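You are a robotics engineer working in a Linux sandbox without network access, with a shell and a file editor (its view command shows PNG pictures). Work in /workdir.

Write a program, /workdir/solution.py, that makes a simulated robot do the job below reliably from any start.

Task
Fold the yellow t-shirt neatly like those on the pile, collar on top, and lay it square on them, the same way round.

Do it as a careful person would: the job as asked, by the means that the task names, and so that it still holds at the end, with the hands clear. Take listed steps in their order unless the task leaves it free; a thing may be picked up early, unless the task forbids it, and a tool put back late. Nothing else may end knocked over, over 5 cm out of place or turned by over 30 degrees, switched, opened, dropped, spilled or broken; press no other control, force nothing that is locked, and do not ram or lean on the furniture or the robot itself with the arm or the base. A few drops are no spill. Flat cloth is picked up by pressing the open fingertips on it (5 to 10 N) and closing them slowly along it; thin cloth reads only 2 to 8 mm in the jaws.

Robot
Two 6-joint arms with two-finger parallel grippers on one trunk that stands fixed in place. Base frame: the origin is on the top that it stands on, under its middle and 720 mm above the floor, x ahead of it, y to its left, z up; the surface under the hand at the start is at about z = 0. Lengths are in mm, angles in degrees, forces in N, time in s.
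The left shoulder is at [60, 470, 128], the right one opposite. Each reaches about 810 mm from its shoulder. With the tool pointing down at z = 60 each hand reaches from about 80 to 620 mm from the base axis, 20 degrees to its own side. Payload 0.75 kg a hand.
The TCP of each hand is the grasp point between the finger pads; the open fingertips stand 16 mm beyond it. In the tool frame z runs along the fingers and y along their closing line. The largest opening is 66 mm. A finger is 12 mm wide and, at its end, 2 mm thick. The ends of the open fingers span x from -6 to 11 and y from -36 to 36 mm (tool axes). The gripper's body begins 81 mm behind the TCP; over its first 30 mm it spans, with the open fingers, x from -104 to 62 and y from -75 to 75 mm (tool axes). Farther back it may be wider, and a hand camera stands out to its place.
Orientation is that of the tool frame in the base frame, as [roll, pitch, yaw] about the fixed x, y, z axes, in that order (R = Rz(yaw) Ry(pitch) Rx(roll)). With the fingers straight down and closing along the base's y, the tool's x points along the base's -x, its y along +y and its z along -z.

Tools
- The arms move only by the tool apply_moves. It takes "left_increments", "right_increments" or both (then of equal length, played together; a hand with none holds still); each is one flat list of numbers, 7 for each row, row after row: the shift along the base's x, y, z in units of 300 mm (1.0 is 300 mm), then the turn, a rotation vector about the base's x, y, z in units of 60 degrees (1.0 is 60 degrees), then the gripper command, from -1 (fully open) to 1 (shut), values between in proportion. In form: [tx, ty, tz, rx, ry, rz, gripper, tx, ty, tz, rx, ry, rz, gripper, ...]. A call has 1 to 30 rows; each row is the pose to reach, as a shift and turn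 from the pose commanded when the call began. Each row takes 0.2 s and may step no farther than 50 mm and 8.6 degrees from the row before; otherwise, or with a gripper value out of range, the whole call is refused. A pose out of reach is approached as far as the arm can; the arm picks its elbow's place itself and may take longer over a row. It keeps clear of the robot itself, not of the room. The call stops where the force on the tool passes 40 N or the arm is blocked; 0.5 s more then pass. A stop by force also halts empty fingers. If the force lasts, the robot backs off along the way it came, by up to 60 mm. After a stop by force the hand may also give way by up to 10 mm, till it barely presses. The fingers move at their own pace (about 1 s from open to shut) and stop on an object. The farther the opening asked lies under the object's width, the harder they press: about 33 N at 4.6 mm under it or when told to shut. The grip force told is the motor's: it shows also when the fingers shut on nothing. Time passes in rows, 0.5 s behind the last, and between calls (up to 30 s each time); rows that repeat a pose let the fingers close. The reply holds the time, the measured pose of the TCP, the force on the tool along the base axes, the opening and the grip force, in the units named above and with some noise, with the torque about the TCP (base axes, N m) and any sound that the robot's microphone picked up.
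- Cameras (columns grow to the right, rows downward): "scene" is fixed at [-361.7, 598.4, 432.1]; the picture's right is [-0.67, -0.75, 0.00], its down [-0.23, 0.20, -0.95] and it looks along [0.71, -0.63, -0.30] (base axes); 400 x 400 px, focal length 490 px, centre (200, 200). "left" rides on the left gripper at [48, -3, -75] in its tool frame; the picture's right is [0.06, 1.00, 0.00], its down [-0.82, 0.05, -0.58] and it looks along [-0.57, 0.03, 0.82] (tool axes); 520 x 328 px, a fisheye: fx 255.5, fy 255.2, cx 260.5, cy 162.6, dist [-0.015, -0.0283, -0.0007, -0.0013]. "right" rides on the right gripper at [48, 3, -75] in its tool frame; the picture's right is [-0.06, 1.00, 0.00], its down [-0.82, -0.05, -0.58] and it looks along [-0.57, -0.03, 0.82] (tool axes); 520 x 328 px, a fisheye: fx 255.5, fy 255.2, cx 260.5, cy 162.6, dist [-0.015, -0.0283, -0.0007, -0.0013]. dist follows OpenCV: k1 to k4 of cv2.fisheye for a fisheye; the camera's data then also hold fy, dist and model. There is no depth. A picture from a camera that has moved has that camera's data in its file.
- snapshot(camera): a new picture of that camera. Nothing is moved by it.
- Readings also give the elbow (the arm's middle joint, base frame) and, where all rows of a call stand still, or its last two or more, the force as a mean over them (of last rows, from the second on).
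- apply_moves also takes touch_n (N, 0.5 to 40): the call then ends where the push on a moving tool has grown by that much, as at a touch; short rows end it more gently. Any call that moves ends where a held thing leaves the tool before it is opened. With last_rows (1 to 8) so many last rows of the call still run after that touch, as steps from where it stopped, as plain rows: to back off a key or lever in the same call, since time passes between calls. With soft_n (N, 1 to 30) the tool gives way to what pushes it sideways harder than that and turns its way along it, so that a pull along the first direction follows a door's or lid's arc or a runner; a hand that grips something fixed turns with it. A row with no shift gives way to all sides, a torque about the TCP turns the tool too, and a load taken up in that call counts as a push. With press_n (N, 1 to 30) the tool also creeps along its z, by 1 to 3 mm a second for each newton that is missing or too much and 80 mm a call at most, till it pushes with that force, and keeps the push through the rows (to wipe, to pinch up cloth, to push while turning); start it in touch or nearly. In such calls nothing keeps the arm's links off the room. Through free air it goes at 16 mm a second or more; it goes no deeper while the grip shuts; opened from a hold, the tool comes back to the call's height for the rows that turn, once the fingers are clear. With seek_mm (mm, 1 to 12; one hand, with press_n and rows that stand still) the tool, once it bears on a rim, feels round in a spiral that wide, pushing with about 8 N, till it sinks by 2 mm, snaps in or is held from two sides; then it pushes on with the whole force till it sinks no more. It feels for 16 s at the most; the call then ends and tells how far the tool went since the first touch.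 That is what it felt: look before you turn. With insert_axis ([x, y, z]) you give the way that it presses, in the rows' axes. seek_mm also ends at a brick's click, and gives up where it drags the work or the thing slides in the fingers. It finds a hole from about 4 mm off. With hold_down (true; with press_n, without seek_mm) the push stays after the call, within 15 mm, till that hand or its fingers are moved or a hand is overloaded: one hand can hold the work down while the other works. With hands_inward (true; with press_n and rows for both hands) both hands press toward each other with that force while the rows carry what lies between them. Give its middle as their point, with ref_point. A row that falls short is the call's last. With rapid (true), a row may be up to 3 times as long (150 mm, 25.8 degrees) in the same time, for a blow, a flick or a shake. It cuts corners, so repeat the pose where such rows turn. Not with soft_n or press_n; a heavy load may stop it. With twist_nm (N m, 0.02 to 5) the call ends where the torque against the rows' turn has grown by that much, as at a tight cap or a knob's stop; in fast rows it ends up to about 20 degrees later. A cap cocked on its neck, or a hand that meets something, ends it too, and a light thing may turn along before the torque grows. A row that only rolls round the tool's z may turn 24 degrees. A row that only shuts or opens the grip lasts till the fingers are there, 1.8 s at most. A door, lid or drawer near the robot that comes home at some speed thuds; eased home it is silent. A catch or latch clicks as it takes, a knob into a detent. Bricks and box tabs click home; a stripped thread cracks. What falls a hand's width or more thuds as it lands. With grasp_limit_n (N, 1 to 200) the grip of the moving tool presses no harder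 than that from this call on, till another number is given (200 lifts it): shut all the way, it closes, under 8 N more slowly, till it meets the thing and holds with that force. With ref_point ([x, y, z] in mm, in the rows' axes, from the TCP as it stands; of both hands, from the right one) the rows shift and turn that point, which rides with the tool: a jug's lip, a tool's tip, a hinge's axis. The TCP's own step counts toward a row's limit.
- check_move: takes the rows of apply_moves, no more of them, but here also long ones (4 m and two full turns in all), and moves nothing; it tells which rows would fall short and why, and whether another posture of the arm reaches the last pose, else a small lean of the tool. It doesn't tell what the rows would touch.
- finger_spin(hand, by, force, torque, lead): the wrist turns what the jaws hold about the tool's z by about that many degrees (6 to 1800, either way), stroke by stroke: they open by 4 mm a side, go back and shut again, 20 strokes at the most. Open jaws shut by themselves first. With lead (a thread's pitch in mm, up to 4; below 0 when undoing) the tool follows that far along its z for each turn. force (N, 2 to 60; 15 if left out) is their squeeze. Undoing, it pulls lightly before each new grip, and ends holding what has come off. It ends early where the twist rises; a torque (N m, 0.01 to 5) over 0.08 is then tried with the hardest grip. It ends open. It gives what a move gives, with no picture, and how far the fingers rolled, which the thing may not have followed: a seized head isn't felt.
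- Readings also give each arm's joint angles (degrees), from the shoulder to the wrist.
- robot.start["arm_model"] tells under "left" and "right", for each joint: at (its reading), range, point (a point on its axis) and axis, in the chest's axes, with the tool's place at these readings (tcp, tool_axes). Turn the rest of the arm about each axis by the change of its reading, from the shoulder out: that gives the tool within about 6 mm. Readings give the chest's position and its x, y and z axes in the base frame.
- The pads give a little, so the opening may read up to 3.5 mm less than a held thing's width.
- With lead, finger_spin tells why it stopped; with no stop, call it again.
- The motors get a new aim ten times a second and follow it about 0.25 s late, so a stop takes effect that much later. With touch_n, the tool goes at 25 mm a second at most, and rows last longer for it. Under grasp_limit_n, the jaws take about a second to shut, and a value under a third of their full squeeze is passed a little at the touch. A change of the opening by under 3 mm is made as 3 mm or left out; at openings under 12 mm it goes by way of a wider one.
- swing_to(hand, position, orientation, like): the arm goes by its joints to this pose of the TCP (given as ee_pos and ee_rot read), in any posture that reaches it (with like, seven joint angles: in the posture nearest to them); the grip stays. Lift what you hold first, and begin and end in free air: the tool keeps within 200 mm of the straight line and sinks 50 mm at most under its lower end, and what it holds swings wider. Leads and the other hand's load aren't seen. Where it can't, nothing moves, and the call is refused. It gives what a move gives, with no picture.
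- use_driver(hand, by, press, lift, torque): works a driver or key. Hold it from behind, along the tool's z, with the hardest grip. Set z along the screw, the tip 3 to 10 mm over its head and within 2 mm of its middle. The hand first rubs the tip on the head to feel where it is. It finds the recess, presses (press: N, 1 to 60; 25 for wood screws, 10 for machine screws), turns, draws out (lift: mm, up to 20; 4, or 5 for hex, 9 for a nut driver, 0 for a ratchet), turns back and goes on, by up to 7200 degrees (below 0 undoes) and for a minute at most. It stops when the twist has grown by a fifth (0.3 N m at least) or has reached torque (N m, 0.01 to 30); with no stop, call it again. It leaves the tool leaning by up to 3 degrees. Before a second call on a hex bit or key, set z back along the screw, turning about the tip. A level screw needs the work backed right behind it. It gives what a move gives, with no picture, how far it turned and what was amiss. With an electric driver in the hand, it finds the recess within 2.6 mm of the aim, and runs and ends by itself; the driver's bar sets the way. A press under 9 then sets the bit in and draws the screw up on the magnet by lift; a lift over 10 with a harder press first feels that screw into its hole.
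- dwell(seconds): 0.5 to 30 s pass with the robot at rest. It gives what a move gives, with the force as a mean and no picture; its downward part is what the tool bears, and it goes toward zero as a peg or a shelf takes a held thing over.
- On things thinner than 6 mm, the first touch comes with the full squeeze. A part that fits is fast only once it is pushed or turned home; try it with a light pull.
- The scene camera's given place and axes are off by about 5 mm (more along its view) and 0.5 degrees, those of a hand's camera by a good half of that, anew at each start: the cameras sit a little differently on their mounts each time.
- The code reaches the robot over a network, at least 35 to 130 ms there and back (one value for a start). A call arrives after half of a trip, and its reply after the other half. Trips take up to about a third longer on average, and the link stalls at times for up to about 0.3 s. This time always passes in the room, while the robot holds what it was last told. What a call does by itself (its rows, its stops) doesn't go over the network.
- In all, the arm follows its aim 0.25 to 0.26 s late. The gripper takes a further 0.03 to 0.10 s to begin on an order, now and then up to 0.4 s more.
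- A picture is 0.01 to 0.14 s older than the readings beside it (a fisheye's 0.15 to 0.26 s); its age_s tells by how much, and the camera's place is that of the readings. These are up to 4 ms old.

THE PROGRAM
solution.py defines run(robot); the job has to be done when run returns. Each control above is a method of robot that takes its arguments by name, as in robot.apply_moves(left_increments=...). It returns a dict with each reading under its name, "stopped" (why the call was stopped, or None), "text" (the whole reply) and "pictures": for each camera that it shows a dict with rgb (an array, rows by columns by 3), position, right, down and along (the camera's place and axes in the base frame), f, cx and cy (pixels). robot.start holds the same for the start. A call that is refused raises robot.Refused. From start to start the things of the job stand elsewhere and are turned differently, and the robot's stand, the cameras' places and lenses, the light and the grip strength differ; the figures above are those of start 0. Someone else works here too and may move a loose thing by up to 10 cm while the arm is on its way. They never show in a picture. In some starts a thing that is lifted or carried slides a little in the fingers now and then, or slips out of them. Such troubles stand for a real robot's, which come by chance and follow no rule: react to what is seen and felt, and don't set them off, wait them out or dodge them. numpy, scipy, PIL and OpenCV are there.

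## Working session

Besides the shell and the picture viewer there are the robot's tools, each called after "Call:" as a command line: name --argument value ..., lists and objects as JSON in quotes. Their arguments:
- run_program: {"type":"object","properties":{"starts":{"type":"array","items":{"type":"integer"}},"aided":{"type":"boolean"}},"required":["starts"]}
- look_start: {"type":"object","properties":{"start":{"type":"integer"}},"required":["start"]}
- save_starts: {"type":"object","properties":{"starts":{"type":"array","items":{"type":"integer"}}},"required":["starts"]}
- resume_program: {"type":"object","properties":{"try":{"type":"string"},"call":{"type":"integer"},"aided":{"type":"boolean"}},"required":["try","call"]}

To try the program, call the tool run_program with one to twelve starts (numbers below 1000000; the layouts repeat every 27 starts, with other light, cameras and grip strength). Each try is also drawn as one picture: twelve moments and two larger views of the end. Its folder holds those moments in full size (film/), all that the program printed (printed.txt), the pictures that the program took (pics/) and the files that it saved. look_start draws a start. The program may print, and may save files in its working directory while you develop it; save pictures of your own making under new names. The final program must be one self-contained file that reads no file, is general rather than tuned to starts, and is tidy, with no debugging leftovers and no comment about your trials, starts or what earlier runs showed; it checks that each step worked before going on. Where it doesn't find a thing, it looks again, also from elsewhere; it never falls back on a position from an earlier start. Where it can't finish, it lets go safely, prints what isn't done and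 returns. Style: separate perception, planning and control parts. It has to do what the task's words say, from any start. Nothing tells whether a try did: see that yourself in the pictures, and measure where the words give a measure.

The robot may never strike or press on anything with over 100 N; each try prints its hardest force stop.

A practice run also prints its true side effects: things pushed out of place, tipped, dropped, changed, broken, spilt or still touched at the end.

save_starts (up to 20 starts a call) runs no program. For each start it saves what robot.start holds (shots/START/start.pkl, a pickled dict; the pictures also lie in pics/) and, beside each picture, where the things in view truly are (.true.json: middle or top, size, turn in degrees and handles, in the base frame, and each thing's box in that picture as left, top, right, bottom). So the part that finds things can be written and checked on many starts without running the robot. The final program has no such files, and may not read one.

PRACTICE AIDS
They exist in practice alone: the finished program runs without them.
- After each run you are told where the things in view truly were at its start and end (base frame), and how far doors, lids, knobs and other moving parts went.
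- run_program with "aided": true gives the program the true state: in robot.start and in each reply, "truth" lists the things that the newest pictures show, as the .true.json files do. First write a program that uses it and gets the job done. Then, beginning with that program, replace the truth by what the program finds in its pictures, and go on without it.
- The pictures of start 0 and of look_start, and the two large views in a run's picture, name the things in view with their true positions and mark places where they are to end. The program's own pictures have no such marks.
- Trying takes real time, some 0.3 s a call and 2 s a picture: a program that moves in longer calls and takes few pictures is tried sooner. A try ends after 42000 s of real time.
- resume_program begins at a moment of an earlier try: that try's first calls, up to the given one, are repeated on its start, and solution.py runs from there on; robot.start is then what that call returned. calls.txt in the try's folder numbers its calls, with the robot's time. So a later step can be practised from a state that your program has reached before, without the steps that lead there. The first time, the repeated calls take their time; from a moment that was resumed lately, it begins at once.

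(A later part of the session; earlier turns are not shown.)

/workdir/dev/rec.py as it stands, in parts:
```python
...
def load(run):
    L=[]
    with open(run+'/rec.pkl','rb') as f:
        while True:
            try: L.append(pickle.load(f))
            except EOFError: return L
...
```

```bash
cd /workdir; cat dev/rec.py; cat dev/rv.py; cat dev/lg.sh; cat /tmp/z2.py /tmp/z3.py /tmp/g2.py; ls runs/027_start9
```

```text
"""practice-only recorder: wraps the robot, logs calls, pictures and truth"""
import pickle,time,json,builtins,numpy as np
np.set_printoptions(precision=1,suppress=True,linewidth=200)
def log(*a):
    with open('log.txt','a') as f: builtins.print(*a,file=f)
def dump(x):
    with open('rec.pkl','ab') as f: pickle.dump(x,f)
def load(run):
    L=[]
    with open(run+'/rec.pkl','rb') as f:
        while True:
            try: L.append(pickle.load(f))
            except EOFError: return L
def layout(robot):
    p=np.array(robot.start['left_ee_pos']+robot.start['right_ee_pos'])
    P=[pickle.load(open(f'/workdir/shots/{i}/start.pkl','rb')) for i in range(27)]
    return int(np.argmin([np.abs(np.array(s['left_ee_pos']+s['right_ee_pos'])-p).sum() for s in P]))
class Rec:
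    def __init__(s,robot):
        s.r=robot; s.start=robot.start; s.Refused=robot.Refused; s.n=0; s.t0=time.time(); s.Y=None; s.tag=''; s.shut=False
    def note(s,name,a,r):
        s.n+=1
        for t in r.get('truth') or []:
            if t['name'][0]=='y': s.Y=t
        dump(dict(kind='call',n=s.n,name=name,args=a,tag=s.tag,reply={k:v for k,v in r.items() if k!='pictures' or name=='snapshot'}))
    def __getattr__(s,name):
        def f(**a):
            t=time.time(); r=getattr(s.r,name)(**a); s.note(name,a,r)
            if name=='apply_moves':
                H=[h for h in('left','right') if h+'_increments' in a]
                g=[a[h+'_increments'][-1] for h in H]
                if max(g)>-.99 or r['stopped'] or 'reach' in r['text']:
                    log(f"  [{s.n}] t={r['time_s']} real {time.time()-t:.0f}",*[f"{h[0]} {np.array(r[h+'_ee_pos'])} F{np.array(r[h+'_wrist_force'])} w{r[h+'_grip_width']}" for h in H],r['stopped'] or '',*[f'{k}:{v}' for k,v in r.items() if 'reach' in k or 'sound' in k])
                shut=max(g)>.99
                if shut or s.shut:
                    s.snapshot(camera='scene')
                    if s.tag not in('drag','lay_by_ends'):
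                        for h in H: s.snapshot(camera=h)
                s.shut=shut
            return r
        return f
"""viewer for recorded runs"""
import sys,glob; sys.path.insert(0,'/workdir/dev')
from core import *
import rec
from cam import tile,save
from t1 import jr
def looks(run):
    """list of (look record, views, tag of the step before, tag of the step after, plan after)"""
    L=rec.load(run); out=[]; snaps=[]; read=None; tag='start'
    for e in L:
        if e['kind']=='call':
            if e['name']=='snapshot':
                c=e['args']['camera']
                if c!='scene': snaps.append((c,e['reply']['pictures'][c],read))
            else: read=e['reply']
        elif e['kind']=='look':
            out.append(dict(e,snaps=snaps[-e['nviews']:],before=tag,plans=[]))
        elif e['kind']=='plan':
            tag=e['tag']
            if out: out[-1]['plans'].append(e)
    return out
def views(k):
    if 'V' not in k:
        arms={h:Arm(h) for h in HANDS}
        for h in HANDS: arms[h].errors=k['errors'][h]
        k['V']=[View(arms[c],p,jr(c,r)) for c,p,r in k['snaps']]
        for v,p in zip(k['V'],k['play']): v.play=p
    return k['V']
class Top:
    def __init__(s,V,h=3,x=(80,680),y=(-250,430),res=2.,power=2):
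        s.x,s.y,s.res=x,y,res
        X,Y=np.meshgrid(np.arange(x[1],x[0],-res),np.arange(y[1],y[0],-res),indexing='ij'); P=at_height(np.stack([X,Y],-1),h); acc=0;tot=0
        for v in V:
            rgb,o=v.sample(P,v.picture['rgb'],v.open); w=(v.weight(P)**power*(o>.99))[...,None]; acc=acc+rgb*w; tot=tot+w
        s.im=np.ascontiguousarray((acc/(tot+1e-30)).astype(np.uint8))
    def px(s,p): return (int(round((s.y[1]-p[1])/s.res)),int(round((s.x[1]-p[0])/s.res)))
    def truth(s,T):
        for p,t in zip(T['own_corners']+[T['neck']],'0123n'):
            cv2.circle(s.im,s.px(p),2,(255,0,255)); cv2.putText(s.im,t,s.px(np.array(p[:2])-[0,6]),0,.4,(0,0,255))
    def text(s,t): cv2.putText(s.im,t,(3,12),0,.4,(255,255,255))
    def plan(s,e):
        for h,(tips,tools) in e['paths'].items():
            a=tips[0,:2]; y=tools[0][:2,1]; cv2.line(s.im,s.px(a-23*y),s.px(a+23*y),(255,0,0) if h=='left' else (0,0,255),1)
    def poly(s,P,col=(255,255,255),closed=True): cv2.polylines(s.im,[np.array([s.px(p) for p in P])],closed,col)
def scenes(run,lo=0,hi=999):
    return [(e['n'],e['tag'],e['reply']['pictures']['scene']['rgb']) for e in rec.load(run) if e['kind']=='call' and e['name']=='snapshot' and e['args']['camera']=='scene' and lo<=e['n']<=hi]
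def runs(n): return sorted(glob.glob(f'/workdir/runs/{n:03d}_*'),key=lambda r:int(r.split('start')[1]))
def sheet(n,sel,cols,name='a',starts=None,**kw):
    ims=[]
    for r in runs(n):
        if starts and int(r.split('start')[1]) not in starts: continue
        for i,k in enumerate(looks(r)):
            if sel(i,k):
                t=Top(views(k),k['height'],**kw)
                if k['truth']: t.truth(k['truth'])
                t.text(f"{r.split('start')[1]}#{i} {k['before']}")
                for e in k['plans']: t.plan(e)
                ims.append(t.im)
    save(tile(ims,cols),name); return len(ims)
def hovers(run):
    """(plan, hand, view, truth, look) of the close looks"""
    L=rec.load(run); out=[]; plan=None; left=[]; K=iter(looks(run))
    for e in L:
        if e['kind']=='look': k=next(K)
        elif e['kind']=='plan': plan=e; left=list(e['paths'])
        elif e['kind']=='call':
            if e['name']!='snapshot':
                read=e['reply']
                if any(v[-1]>.99 for n,v in e['args'].items() if 'increments' in n): left=[]
            elif e['args']['camera'] in left:
                h=e['args']['camera']; a=Arm(h); a.errors=k['errors'][h]; left.remove(h)
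                out.append((plan,h,View(a,e['reply']['pictures'][h],jr(h,read)),k['truth'],k))
    return out
def story(n,starts,first,cols,name='a',**kw):
    """one row a try: the looks from the step `first` on, leaving out those after which nothing moved"""
    ims=[]
    for r in runs(n):
        s=int(r.split('start')[1])
        if s not in starts: continue
        K=looks(r); i0=[i for i,k in enumerate(K) if k['before']==first][-1]; row=[]
        for i in range(i0,len(K)):
            k=K[i]
            if i+1<len(K) and k['truth'] and np.abs(np.subtract(k['truth']['own_corners'],K[i+1]['truth']['own_corners'])).max()<3: continue
            t=Top(views(k),k['height'],**kw)
            if k['truth']: t.truth(k['truth'])
            t.text(f"{s}#{i} {k['before']}")
            for e in k['plans']: t.plan(e)
            row.append(t.im)
        ims+=(row+[row[0]*0]*cols)[:cols]
    save(tile(ims,cols),name)
def zoom(n,items,cols,name='a',half=160,res=.9,power=3):
    """items: (start, tag): the first look after the last step with that tag, centred on the shirt"""
    ims=[]
    for s,tag in items:
        K=[k for k in looks(f'/workdir/runs/{n:03d}_start{s}') if k['before']==tag]
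        if not K: continue
        k=K[-1]; c=k['points'].mean(0)
        t=Top(views(k),k['height'],x=(c[0]-half,c[0]+half),y=(c[1]-half,c[1]+half),res=res,power=power)
        t.im=t.im[:int(2*half/res),:int(2*half/res)].copy()
        if k['truth']: t.truth(k['truth'])
        t.text(f'{s} {tag}'); ims.append(t.im)
    save(tile(ims,cols),name)
#!/bin/bash
# concise log: lg.sh RUN
for d in $(ls -d /workdir/runs/$1_start* | sort -t t -k3 -n); do echo -n "== ${d##*start}: "; grep -v "^  \[\|^  shift\|^ fold\|^pile" $d/log.txt | cut -c1-110 | awk '/^STEP/{printf "%s(%s) ", $2,$4; next} {gsub(/ +/," "); printf "|%s| ", $0}'; echo; done
import sys; sys.path.insert(0,'/workdir/dev')
from rv import *
ims=[]
for r in runs(int(sys.argv[1])):
    for k in looks(r):
        if k['before']=='lay_on_pile' and k['height']>30:
            p=Box(*k['pile']); c=p.centre; t=Top(views(k),k['height'],x=(c[0]-180,c[0]+180),y=(c[1]-180,c[1]+180),res=1.,power=3); t.im=t.im[:360,:360].copy()
            if k['truth']: t.truth(k['truth'])
            b=Box.around(k['points'],p.heading); t.poly(p.place(np.array([[1,1],[1,-1],[-1,-1],[-1,1]])*[p.width/2,p.length/2]))
            t.text(f"{r.split('start')[1]} {p.local(b.centre).round()} {wrap(b.heading-p.heading):.0f} {b.width:.0f}x{b.length:.0f} top {k['truth'] and k['truth']['top_z']}"); ims.append(t.im)
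save(tile(ims,4),'c')
import sys; sys.path.insert(0,'/workdir/dev')
from rv import *
ims=[]
for r in runs(int(sys.argv[1])):
    if len(sys.argv)>2 and int(r.split('start')[1]) not in eval(sys.argv[2]): continue
    K=looks(r); I=[i for i,k in enumerate(K) if k['before']=='lay_on_pile']
    if not I: continue
    h=[i for i,k in enumerate(K[:I[0]]) if k['before']=='fold_side'][-1]
    for k,res in((K[h],1.35),(K[I[0]-1],.85),(K[I[0]],.85)):
        c=(k['points'].max(0)+k['points'].min(0))/2; half=res*178
        t=Top(views(k),k['height'],x=(c[0]-half,c[0]+half),y=(c[1]-half,c[1]+half),res=res,power=4); t.im=t.im[:355,:355].copy()
        if k['truth']: t.truth(k['truth'])
        for e in k['plans']: t.plan(e)
        t.text(r.split('start')[1]); ims.append(t.im)
    s=np.array(scenes(r)[-1][2]); ims.append(cv2.resize(s[120:280,180:340],(355,355),interpolation=cv2.INTER_CUBIC))
save(tile(ims,4),'b')
import sys; sys.path.insert(0,'/workdir/dev')
from rv import *
for r in runs(int(sys.argv[1])):
    L=rec.load(r); P=[]
    for e in L:
        if e['kind']=='call':
            t=[T for T in e['reply'].get('truth') or [] if T['name'][0]=='f']
            if len(t)==2: P.append(np.array([T['centre'][:2]+[T['yaw']] for T in sorted(t,key=lambda T:T['centre'][2])]))
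    print(r[-10:],'pile moved',(P[-1]-P[0]).ravel(), 'top',P[0][1])
    for k in looks(r):
        if k['before'] in('fold_half','lay_on_pile') and k['truth']:
            c=np.array(k['truth']['corners'])[:,:2]; B=Box.around(k['points'],-62. if k['points'][:,0].mean()>280 else k['pile'][1])
            print('     ',k['before'],np.round(B[1:]),'corners',B.local(c).round().ravel(),'hem',B.local(np.array(k['truth']['own_corners'])[:2,:2]).round().ravel(),'neck',B.local(np.array(k['truth']['neck'])[:2]).round(),k['truth']['top_z'])
print(k['truth'])
calls.txt
film
film.png
log.txt
pics
printed.txt
rec.pkl
solution.py
```

```bash
cd /workdir; cat runs/027_start9/log.txt | cut -c1-200; cd dev; python3 -c "
import rec
L=rec.load('/workdir/runs/027_start9')
c=[e for e in L if e['kind']=='call' and e['reply'].get('truth')]
import pprint; pprint.pprint(c[-1]['reply']['truth'],width=200)
"
```

```text
VARIANT 8.0 0.0 15.0 74.0 0.0 6.0 -2.2
pile [ 156.  -218.2   -9.5  180.2  219.7] 38.0 placement (array([384.,  84.]), np.float64(117.5))
STEP drag call 54 real 308
  shift [-1.  -0.4]
  [57] t=80.9 real 64 l [158.2 307.5  17.5] F[-0.4 -0.3  6.3] w46.1 
  [58] t=86.4 real 520 l [157.5 307.6  16.9] F[-1.8  0.7 12. ] w4.8 
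  [60] t=91.4 real 392 l [252.8   3.5 527.3] F[-2.1  4.9 -7.1] w4.5 
  [62] t=95.8 real 305 l [561.3 345.1  24.6] F[-6.6  0.3  0.4] w4.2 
  [64] t=97.6 real 65 l [562.7 345.   81. ] F[ 1.6 -1.4 -2.2] w46.4 
STEP lay_by_ends call 87 real 1861
  shift [-1.3 -0.8]
  shift [-0.3  1.8]
  [91] t=130.4 real 39 l [561.4 334.1  19. ] F[ 0.2 -0.5  2.8] w46.1 r [316.6 -15.4  18.3] F[-0.1  1.1  1.3] w46.1 
  [92] t=132.3 real 152 l [560.4 333.9  18. ] F[-0.6  0.3  0.8] w3.5 r [316.4 -15.7  16.3] F[-0.7  0.5  4.2] w3.8 
  [94] t=136.2 real 98 l [200.7 284.8 360.4] F[ 1.7 -2.6  2.2] w3.5 r [ 207.5 -153.4  357.6] F[2.5 6.1 4.3] w3.8 
  [96] t=140.2 real 133 l [588.5 284.1  23. ] F[-7.8  1.9  0. ] w3.5 r [ 585.1 -154.2   20.7] F[-8.6 -4.9 -0.2] w3.8 
  [98] t=141.9 real 36 l [590.3 284.4  78.2] F[ 0.   0.1 -2.6] w45.8 r [ 584.9 -154.5   63.6] F[-3.8 -3.3 -1.9] w45.8 
STEP lay_by_hem call 109 real 2392
  shift [-1.4  1.8]
  shift [-2.5 -1.3]
  [114] t=164.4 real 23 l [269.2 204.3  20.1] F[0.8 0.  4.7] w45.8 r [278.9 -84.4  16.6] F[-0.3  0.4 11.9] w45.4 
  [115] t=166.1 real 63 l [281.5 191.   19.7] F[-1.8  2.5  7.3] w2.9 r [288.1 -71.3  16.7] F[-2.9 -5.4 10.6] w2.9 
  [119] t=167.0 real 24 l [281.5 191.   19.7] F[-2.6  3.2  7.9] w2.9 r [288.2 -71.2  16.7] F[-3.4 -5.5  9.8] w2.9 
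  [123] t=172.1 real 173 l [371.8 373.8 445.2] F[-3.8  0.9 -6.7] w2.6 r [140.8 237.  417.8] F[ 0.5 -9.7 -5.3] w2.6 
  [127] t=177.0 real 159 l [581.8  -8.6  23.4] F[-7.3  8.2  1.7] w2.6 r [ 351.6 -148.4   21.8] F[ 3.9  4.5 -1.9] w2.6 
  [131] t=179.1 real 57 l [582.8  -8.3  75.5] F[-0.5 -0.8 -3.1] w45.8 r [ 352.1 -149.    75.9] F[-0.1  0.7 -2.3] w46.1 
STEP fold_side call 143 real 2980
 fold [ 2.2 92.1] [1, 1] shape [366.7  84.5] 118.7 [] 3.3
  shift [-2.7  1.5]
  shift [0.6 0.8]
  [147] t=196.0 real 21 l [475.3 289.   20.9] F[-1.3  0.   7.5] w46.1 r [580.8 -31.8  14.3] F[1.7 1.3 5.5] w46.1 
  [148] t=197.1 real 41 l [462.9 281.7  20.9] F[ 5.1 -1.8  8.7] w3.8 r [566.1 -27.9  14.4] F[7.6 6.2 6.5] w2.6 
  [152] t=198.0 real 34 l [462.6 281.8  20.9] F[ 6.5 -2.1  9.3] w3.8 r [566.  -27.9  14.4] F[7.6 5.5 6.7] w2.6 
  [156] t=201.5 real 96 l [290.8 182.7  32. ] F[0.4 0.5 1.9] w3.8 r [521.2 -71.5  25.4] F[-7.5 -5.4  1.4] w2.6 
  [160] t=203.4 real 38 l [290.4 181.   85.5] F[ 0.8  0.  -2.6] w45.8 r [518.7 -71.6  74.2] F[ 1.8  1.3 -1.7] w45.8 
STEP fold_side call 173 real 3300
 fold [177.8 105.2] [1, 1] shape [376.4  84.7] 118.3 [ 1.5 79. ] 2.3
  shift [-1.2 -1.2]
  shift [ 1.7 -1.2]
  [177] t=224.8 real 10 l [121.4  67.4  20.2] F[-0.7  3.  12.5] w45.8 r [ 353.7 -160.7   17. ] F[-0.2  0.1  8.1] w45.4 
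  [178] t=226.5 real 37 l [137.6  71.9  20.4] F[-0.2 -3.3 11.6] w3.8 r [ 358.  -146.2   16.8] F[-3.7 -5.   9.6] w2.9 
  [182] t=227.4 real 21 l [137.6  71.9  20.4] F[ 1.1 -3.4 13.4] w3.8 r [ 358.  -146.    16.8] F[-3.1 -4.7  8.8] w2.9 
  [186] t=231.1 real 58 l [346.4 174.1  32.9] F[-0.5 -1.1  2. ] w3.5 r [ 392.4 -138.5   32.1] F[0.3 1.4 1.8] w2.9 
  [190] t=237.2 real 118 l [346.3 174.1  88.1] F[ 0.3  0.5 -2.1] w46.4 r [ 392.7 -141.9   84.5] F[-0.6 -0.3 -1.8] w46.1 
STEP fold_half call 203 real 3612
 strip [373.   73.  118.  191.2 434.6]
  shift [-2.4  2.2]
  shift [-5.8  4.9]
  [208] t=259.7 real 19 l [332.5 275.2  21.6] F[ 0.5  0.3 10.7] w49.9 r [215.3 207.5  21.1] F[0.6 1.1 2.9] w50.2 
  [209] t=260.9 real 29 l [337.6 258.5  22.8] F[-5.3  4.3 16.6] w2.6 r [225.9 196.6  22. ] F[1.6 9.2 5.3] w3.2 
  [213] t=261.7 real 25 l [337.8 258.2  22.8] F[-4.6  4.4 16. ] w2.6 r [226.  196.5  22. ] F[ 1.2 10.1  6.2] w2.9 
  [217] t=264.0 real 65 l [328.5 263.2 224.7] F[ 0. -1. -2.] w2.6 r [221.9 196.  207.4] F[ 0.1  0.  -2.4] w2.9 
  [221] t=267.3 real 83 l [467.8  23.4  34.9] F[-2.9  1.7  4.1] w2.6 r [342.6 -41.7  29.9] F[0.4 1.  2.4] w2.9 
  [225] t=269.9 real 59 l [488.8 -17.9  89. ] F[ 0.4  0.2 -1.9] w46.1 r [361.4 -82.2  80.7] F[-1.   0.3 -2.9] w46.4 
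STEP lay_on_pile call 238 real 4008
 packet [389.8  56.  -72.8 202.3 217.8]
  shift [2.9 1.2]
  shift [-0.9 -0.5]
  [242] t=291.7 real 17 l [483.5  47.4  29.9] F[0.1 1.2 8.7] w51.5 r [315.8  -4.7  19.5] F[0.2 0.1 3.6] w51.8 
  [243] t=293.4 real 43 l [470.4  42.7  30.8] F[ 3.  -3.2 10.3] w8.6 r [330.4   2.3  22.1] F[-1.8 -4.2  6. ] w6.1 
  [247] t=294.3 real 25 l [470.4  42.7  30.8] F[ 3.  -2.7 10.2] w8.6 r [330.4   2.4  22.1] F[-1.3 -3.7  5.8] w6.1 
  [251] t=298.0 real 115 l [  86.2 -126.8  220.8] F[-0.4  7.3 -2.6] w7.7 r [  61.8 -272.9  222.2] F[ 1.8 -0.5 -3.1] w5.4 
  [255] t=300.3 real 56 l [ 212.  -156.1   74.7] F[-3.3  7.4  0.3] w7.7 r [ 186.2 -299.5   73.9] F[-2.8 -1.5 -0.5] w5.4 
  [259] t=302.4 real 41 l [ 220.3 -138.6  128.4] F[-0.1  0.7 -2.8] w45.4 r [ 189.  -313.7  126.9] F[-0.8 -0.1 -2.2] w45.4 
on the pile: [3.4 7.2] [ -2.5 199.1 218.5   1.5]
[{'centre': [148.0, -220.0, 57.0],
  'corners': [[270.0, -164.0, 49.0], [72.0, -115.0, 61.0], [51.0, -300.0, 54.0], [228.0, -327.0, 54.0]],
  'lies_open': 0.27,
  'name': 'yellow t-shirt',
  'neck': [260.0, -234.0, 43.0],
  'own_corners': [[241.0, -188.0, 44.0], [216.0, -315.0, 50.0], [149.0, -298.0, 54.0], [136.0, -199.0, 46.0]],
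  'top_z': 84.0},
 {'centre': [155.0, -223.0, 31.0], 'foot_top_z': [21.0, 42.0], 'name': 'folded t-shirt', 'size': [189.0, 229.0, 21.0], 'tilt': 0, 'yaw': -101.0},
 {'centre': [151.0, -235.0, 10.0], 'foot_top_z': [-2.0, 22.0], 'name': 'folded t-shirt', 'size': [189.0, 229.0, 21.0], 'tilt': 0, 'yaw': -104.0}]
```

View /workdir/pics/b.png

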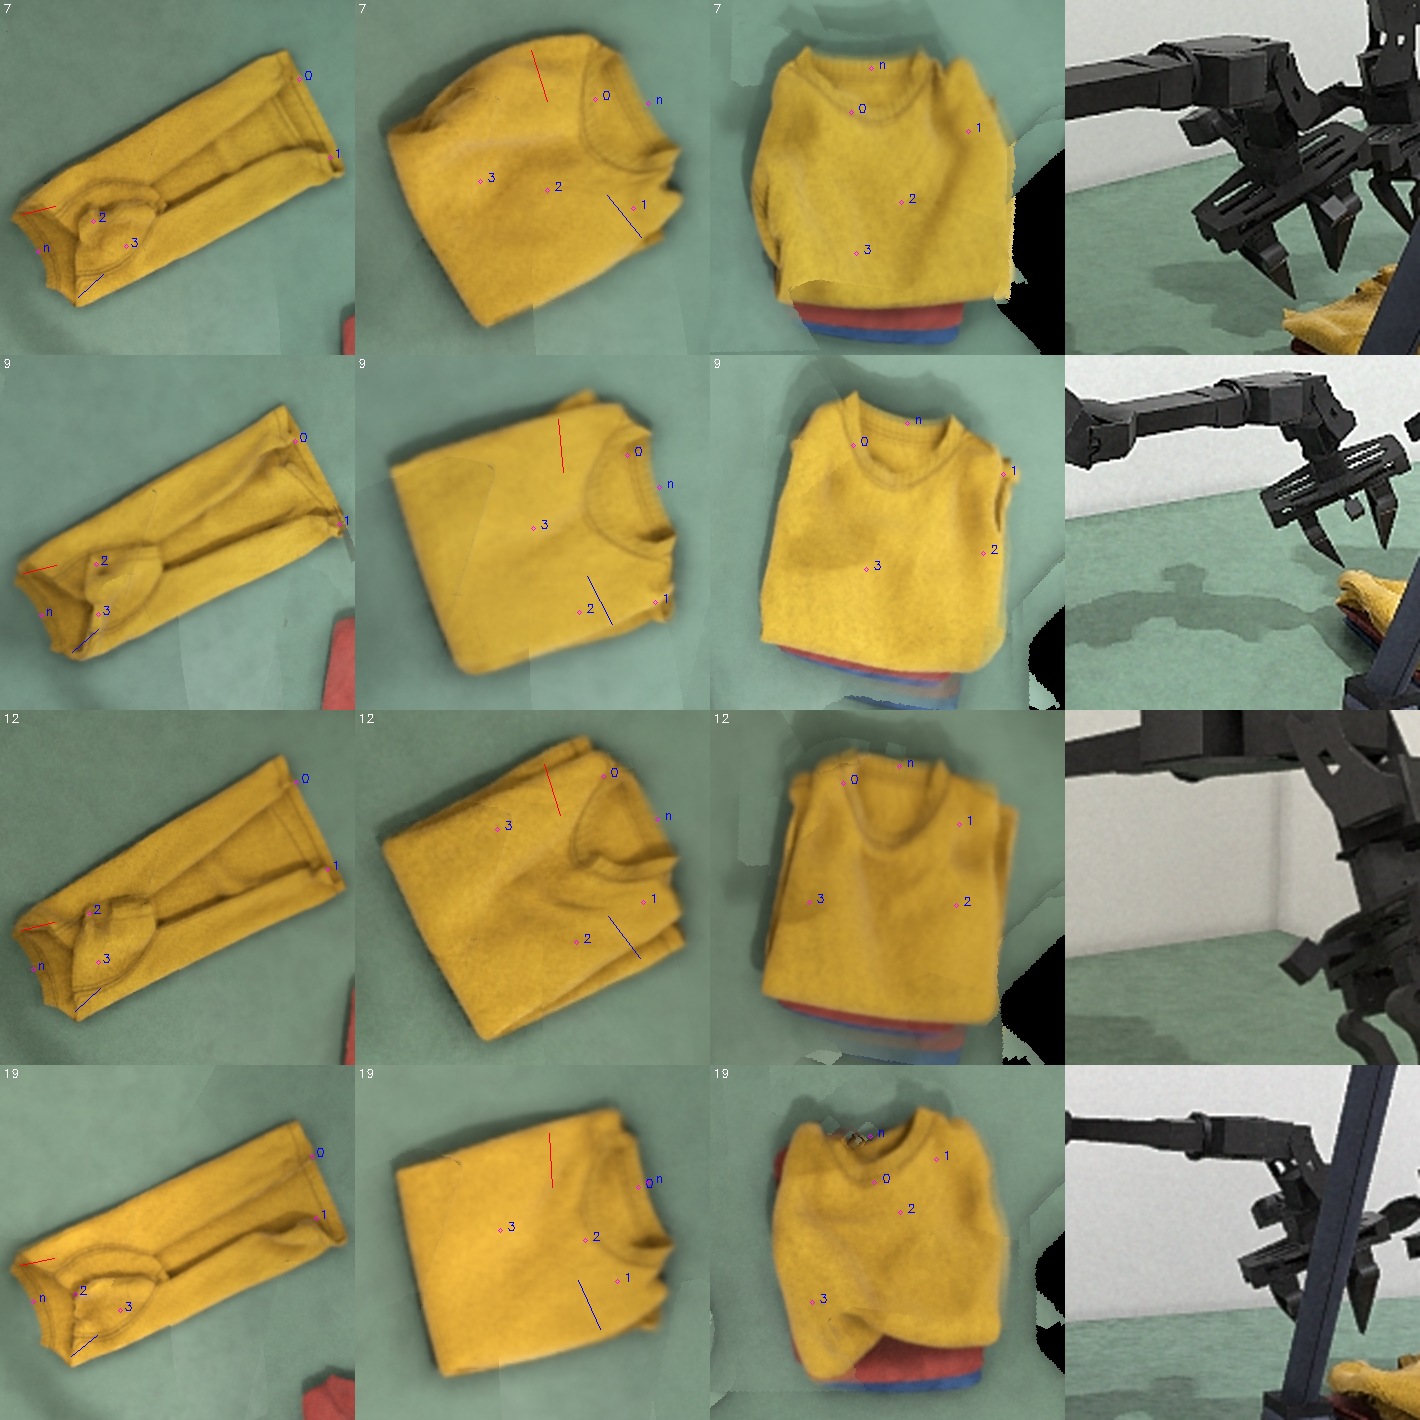

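```bash
cd /workdir; cat /tmp/s1.py /tmp/g1.py; tail -12 runs/027_start19/log.txt | cut -c1-200; python3 /tmp/g1.py runs/027_start19 runs/027_start9 | cut -c1-200; ls runs/027_start19/film
```

```text
import sys; sys.path.insert(0,'/workdir/dev')
from rv import *
ims=[]
for s,lo,hi,cam in eval(sys.argv[2]):
    for e in rec.load(f'/workdir/runs/{int(sys.argv[1]):03d}_start{s}'):
        if e['kind']=='call' and e['name']=='snapshot' and e['args']['camera']==cam and lo<=e['n']<=hi:
            im=np.array(e['reply']['pictures'][cam]['rgb'])
            im=cv2.resize(im[60:330,60:330],(378,378),interpolation=cv2.INTER_CUBIC) if cam=='scene' else cv2.resize(im[:,96:424],(378,378),interpolation=cv2.INTER_CUBIC)
            cv2.putText(im,f"{s} {e['n']} {cam}",(3,14),0,.5,(255,255,255)); ims.append(im)
save(tile(ims,4),'a')
import sys; sys.path.insert(0,'/workdir/dev')
from rv import *
ims=[]
for run in sys.argv[1:]:
    r=f'/workdir/runs/{run}'; L=rec.load(r)
    p=[e for e in L if e['kind']=='plan' and e['tag']=='lay_on_pile'][0]; print(run,[p['paths'][h][0][[0,p['rests'][1]]].round().ravel() for h in HANDS])
    last=None; row=[]; hand=[]
    for e in L:
        if e['kind']=='call' and e['n']>=p['n']:
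            for T in e['reply'].get('truth') or []:
                if T['name'][0]=='y':
                    P=np.array(T['own_corners']+[T['neck']]).round()
                    if last is None or np.abs(P-last).max()>14: print('  ',e['n'],*[n+str(q).replace('.','') for n,q in zip('hhssn',P)],T.get('top_z'),e['reply'].get('left_grip_width'),e['reply'].get('right_grip_width')); last=P
            if e['name']=='snapshot':
                c=e['args']['camera']; im=np.array(e['reply']['pictures'][c]['rgb'])
                if c=='scene': row.append(im)
    ims+=[cv2.resize(row[2],(520,520),interpolation=cv2.INTER_CUBIC)]
save(tile(ims,3),'a')
  [225] t=257.2 real 52 l [478.1 -36.9  87.7] F[ 0.4 -0.4 -2.1] w45.8 r [347.8 -99.   84.7] F[ 2.6  3.8 -1.2] w46.4 
STEP lay_on_pile call 238 real 3700
 packet [378.   37.1 -75.1 188.9 216.4]
  shift [ 0.5 -2.9]
  shift [-0.3  2.3]
  [242] t=280.1 real 23 l [471.6  25.8  28.1] F[-0.5  2.9 14.4] w50.7 r [312.4  -9.7  21.7] F[-0.2 -0.2  6.8] w52.1 
  [243] t=281.8 real 66 l [460.6  19.1  28.9] F[ 3.  -3.  12.4] w6.3 r [328.2  -1.6  23.2] F[ 0.5  0.1 10. ] w6.8 
  [247] t=282.8 real 27 l [460.6  19.1  28.9] F[ 3.6 -3.1 13.2] w6.3 r [328.3  -1.6  23.2] F[ 1.9 -0.6 10.5] w6.8 
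  [251] t=287.1 real 132 l [ -10.1 -150.6  216.2] F[ 0.3  8.9 -3.6] w4.8 r [  -4.6 -273.3  218.5] F[0.3 2.1 1.6] w6.5 
  [255] t=289.5 real 68 l [ 116.6 -148.    72.5] F[-0.7  1.6  1.7] w4.8 r [ 123.5 -267.2   74. ] F[-2.3 -3.3  1.7] w6.5 
  [259] t=291.7 real 53 l [ 120.2 -113.6  127.1] F[-0.6 -0.1 -3. ] w45.8 r [ 135.  -295.8  125.8] F[-0.9  0.  -3.1] w46.4 
on the pile: [0.2 2.6] [  5.8 189.5 213.3   2. ]
00_0s.png
01_47s.png
02_81s.png
03_113s.png
04_140s.png
05_170s.png
06_193s.png
07_222s.png
08_255s.png
09_283s.png
10_292s.png
11_319s.pngTraceback (most recent call last):
  File "/tmp/g1.py", line 5, in <module>
    r=f'/workdir/runs/{run}'; L=rec.load(r)
                                ~~~~~~~~^^^
  File "/workdir/dev/rec.py", line 10, in load
    with open(run+'/rec.pkl','rb') as f:
         ~~~~^^^^^^^^^^^^^^^^^^^^^
FileNotFoundError: [Errno 2] No such file or directory: '/workdir/runs/runs/027_start19/rec.pkl'
```

```bash
cd /workdir; python3 /tmp/g1.py 027_start19 027_start9 027_start12 027_start7| cut -c1-200; python3 /tmp/s1.py 27 "[(19,243,262,'scene'),(19,247,262,'left'),(19,247,262,'right'),(9,247,262,'left')]"
```

```text
027_start19 [array([ 447.,   25.,    4.,   -9., -152.,  200.]), array([ 324.,   -7.,    4.,   -3., -279.,  200.])]
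   238 h[424 -49  15] h[344 -31   7] s[379  -4   5] s[387  68  15] n[428 -58  17] 39.0 None None
   251 h[ 123 -207   53] h[  39 -276  186] s[  25 -252  156] s[ -17 -163  118] n[  61 -203  161] 236.0 4.8 6.5
   255 h[ 132 -204   43] h[ 152 -257   48] s[ 108 -226   47] s[  32 -151   49] n[ 168 -202   43] 108.0 4.8 6.5
027_start9 [array([ 462.,   42.,    4.,   86., -138.,  203.]), array([ 331.,    8.,    4.,   55., -270.,  203.])]
   238 h[454 -15   5] h[329 -39   8] s[320  26  19] s[392  65   5] n[427 -42   2] 43.0 None None
   251 h[ 128 -164  173] h[  92 -286  207] s[  25 -270  201] s[  47 -180  161] n[ 136 -210  174] 232.0 7.7 5.4
   255 h[ 240 -188   44] h[ 216 -311   55] s[ 151 -295   58] s[ 136 -199   46] n[ 260 -234   43] 90.0 7.7 5.4
027_start12 [array([ 466.,   61.,    6.,   82., -163.,  216.]), array([ 341.,    0.,    6.,   58., -300.,  216.])]
   238 h[478  18   4] h[371 -16  10] s[337  41  10] s[433 108   8] n[441 -28   2] 40.0 None None
   251 h[ 123 -171  198] h[  91 -292  201] s[  32 -277  194] s[  40 -158  179] n[ 139 -231  192] 245.0 6.7 5.8
   255 h[ 258 -204   44] h[ 223 -301   46] s[ 154 -300   48] s[ 156 -175   50] n[ 270 -253   42] 81.0 6.7 5.8
027_start7 [array([ 464.,   68.,    4.,   14., -172.,  217.]), array([ 345.,   -4.,    4.,   19., -311.,  217.])]
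   239 h[445  20   5] h[352 -12   3] s[367  61  15] s[375 118  10] n[441 -25   2] 62.0 None None
   252 h[  37 -210  185] h[  21 -312  203] s[ -34 -261  176] s[ -36 -218  152] n[  66 -233  187] 250.0 6.2 7.0
   256 h[ 169 -217   46] h[ 153 -316   43] s[  94 -259   57] s[  50 -221   50] n[ 205 -234   43] 92.0 6.2 7.0
```

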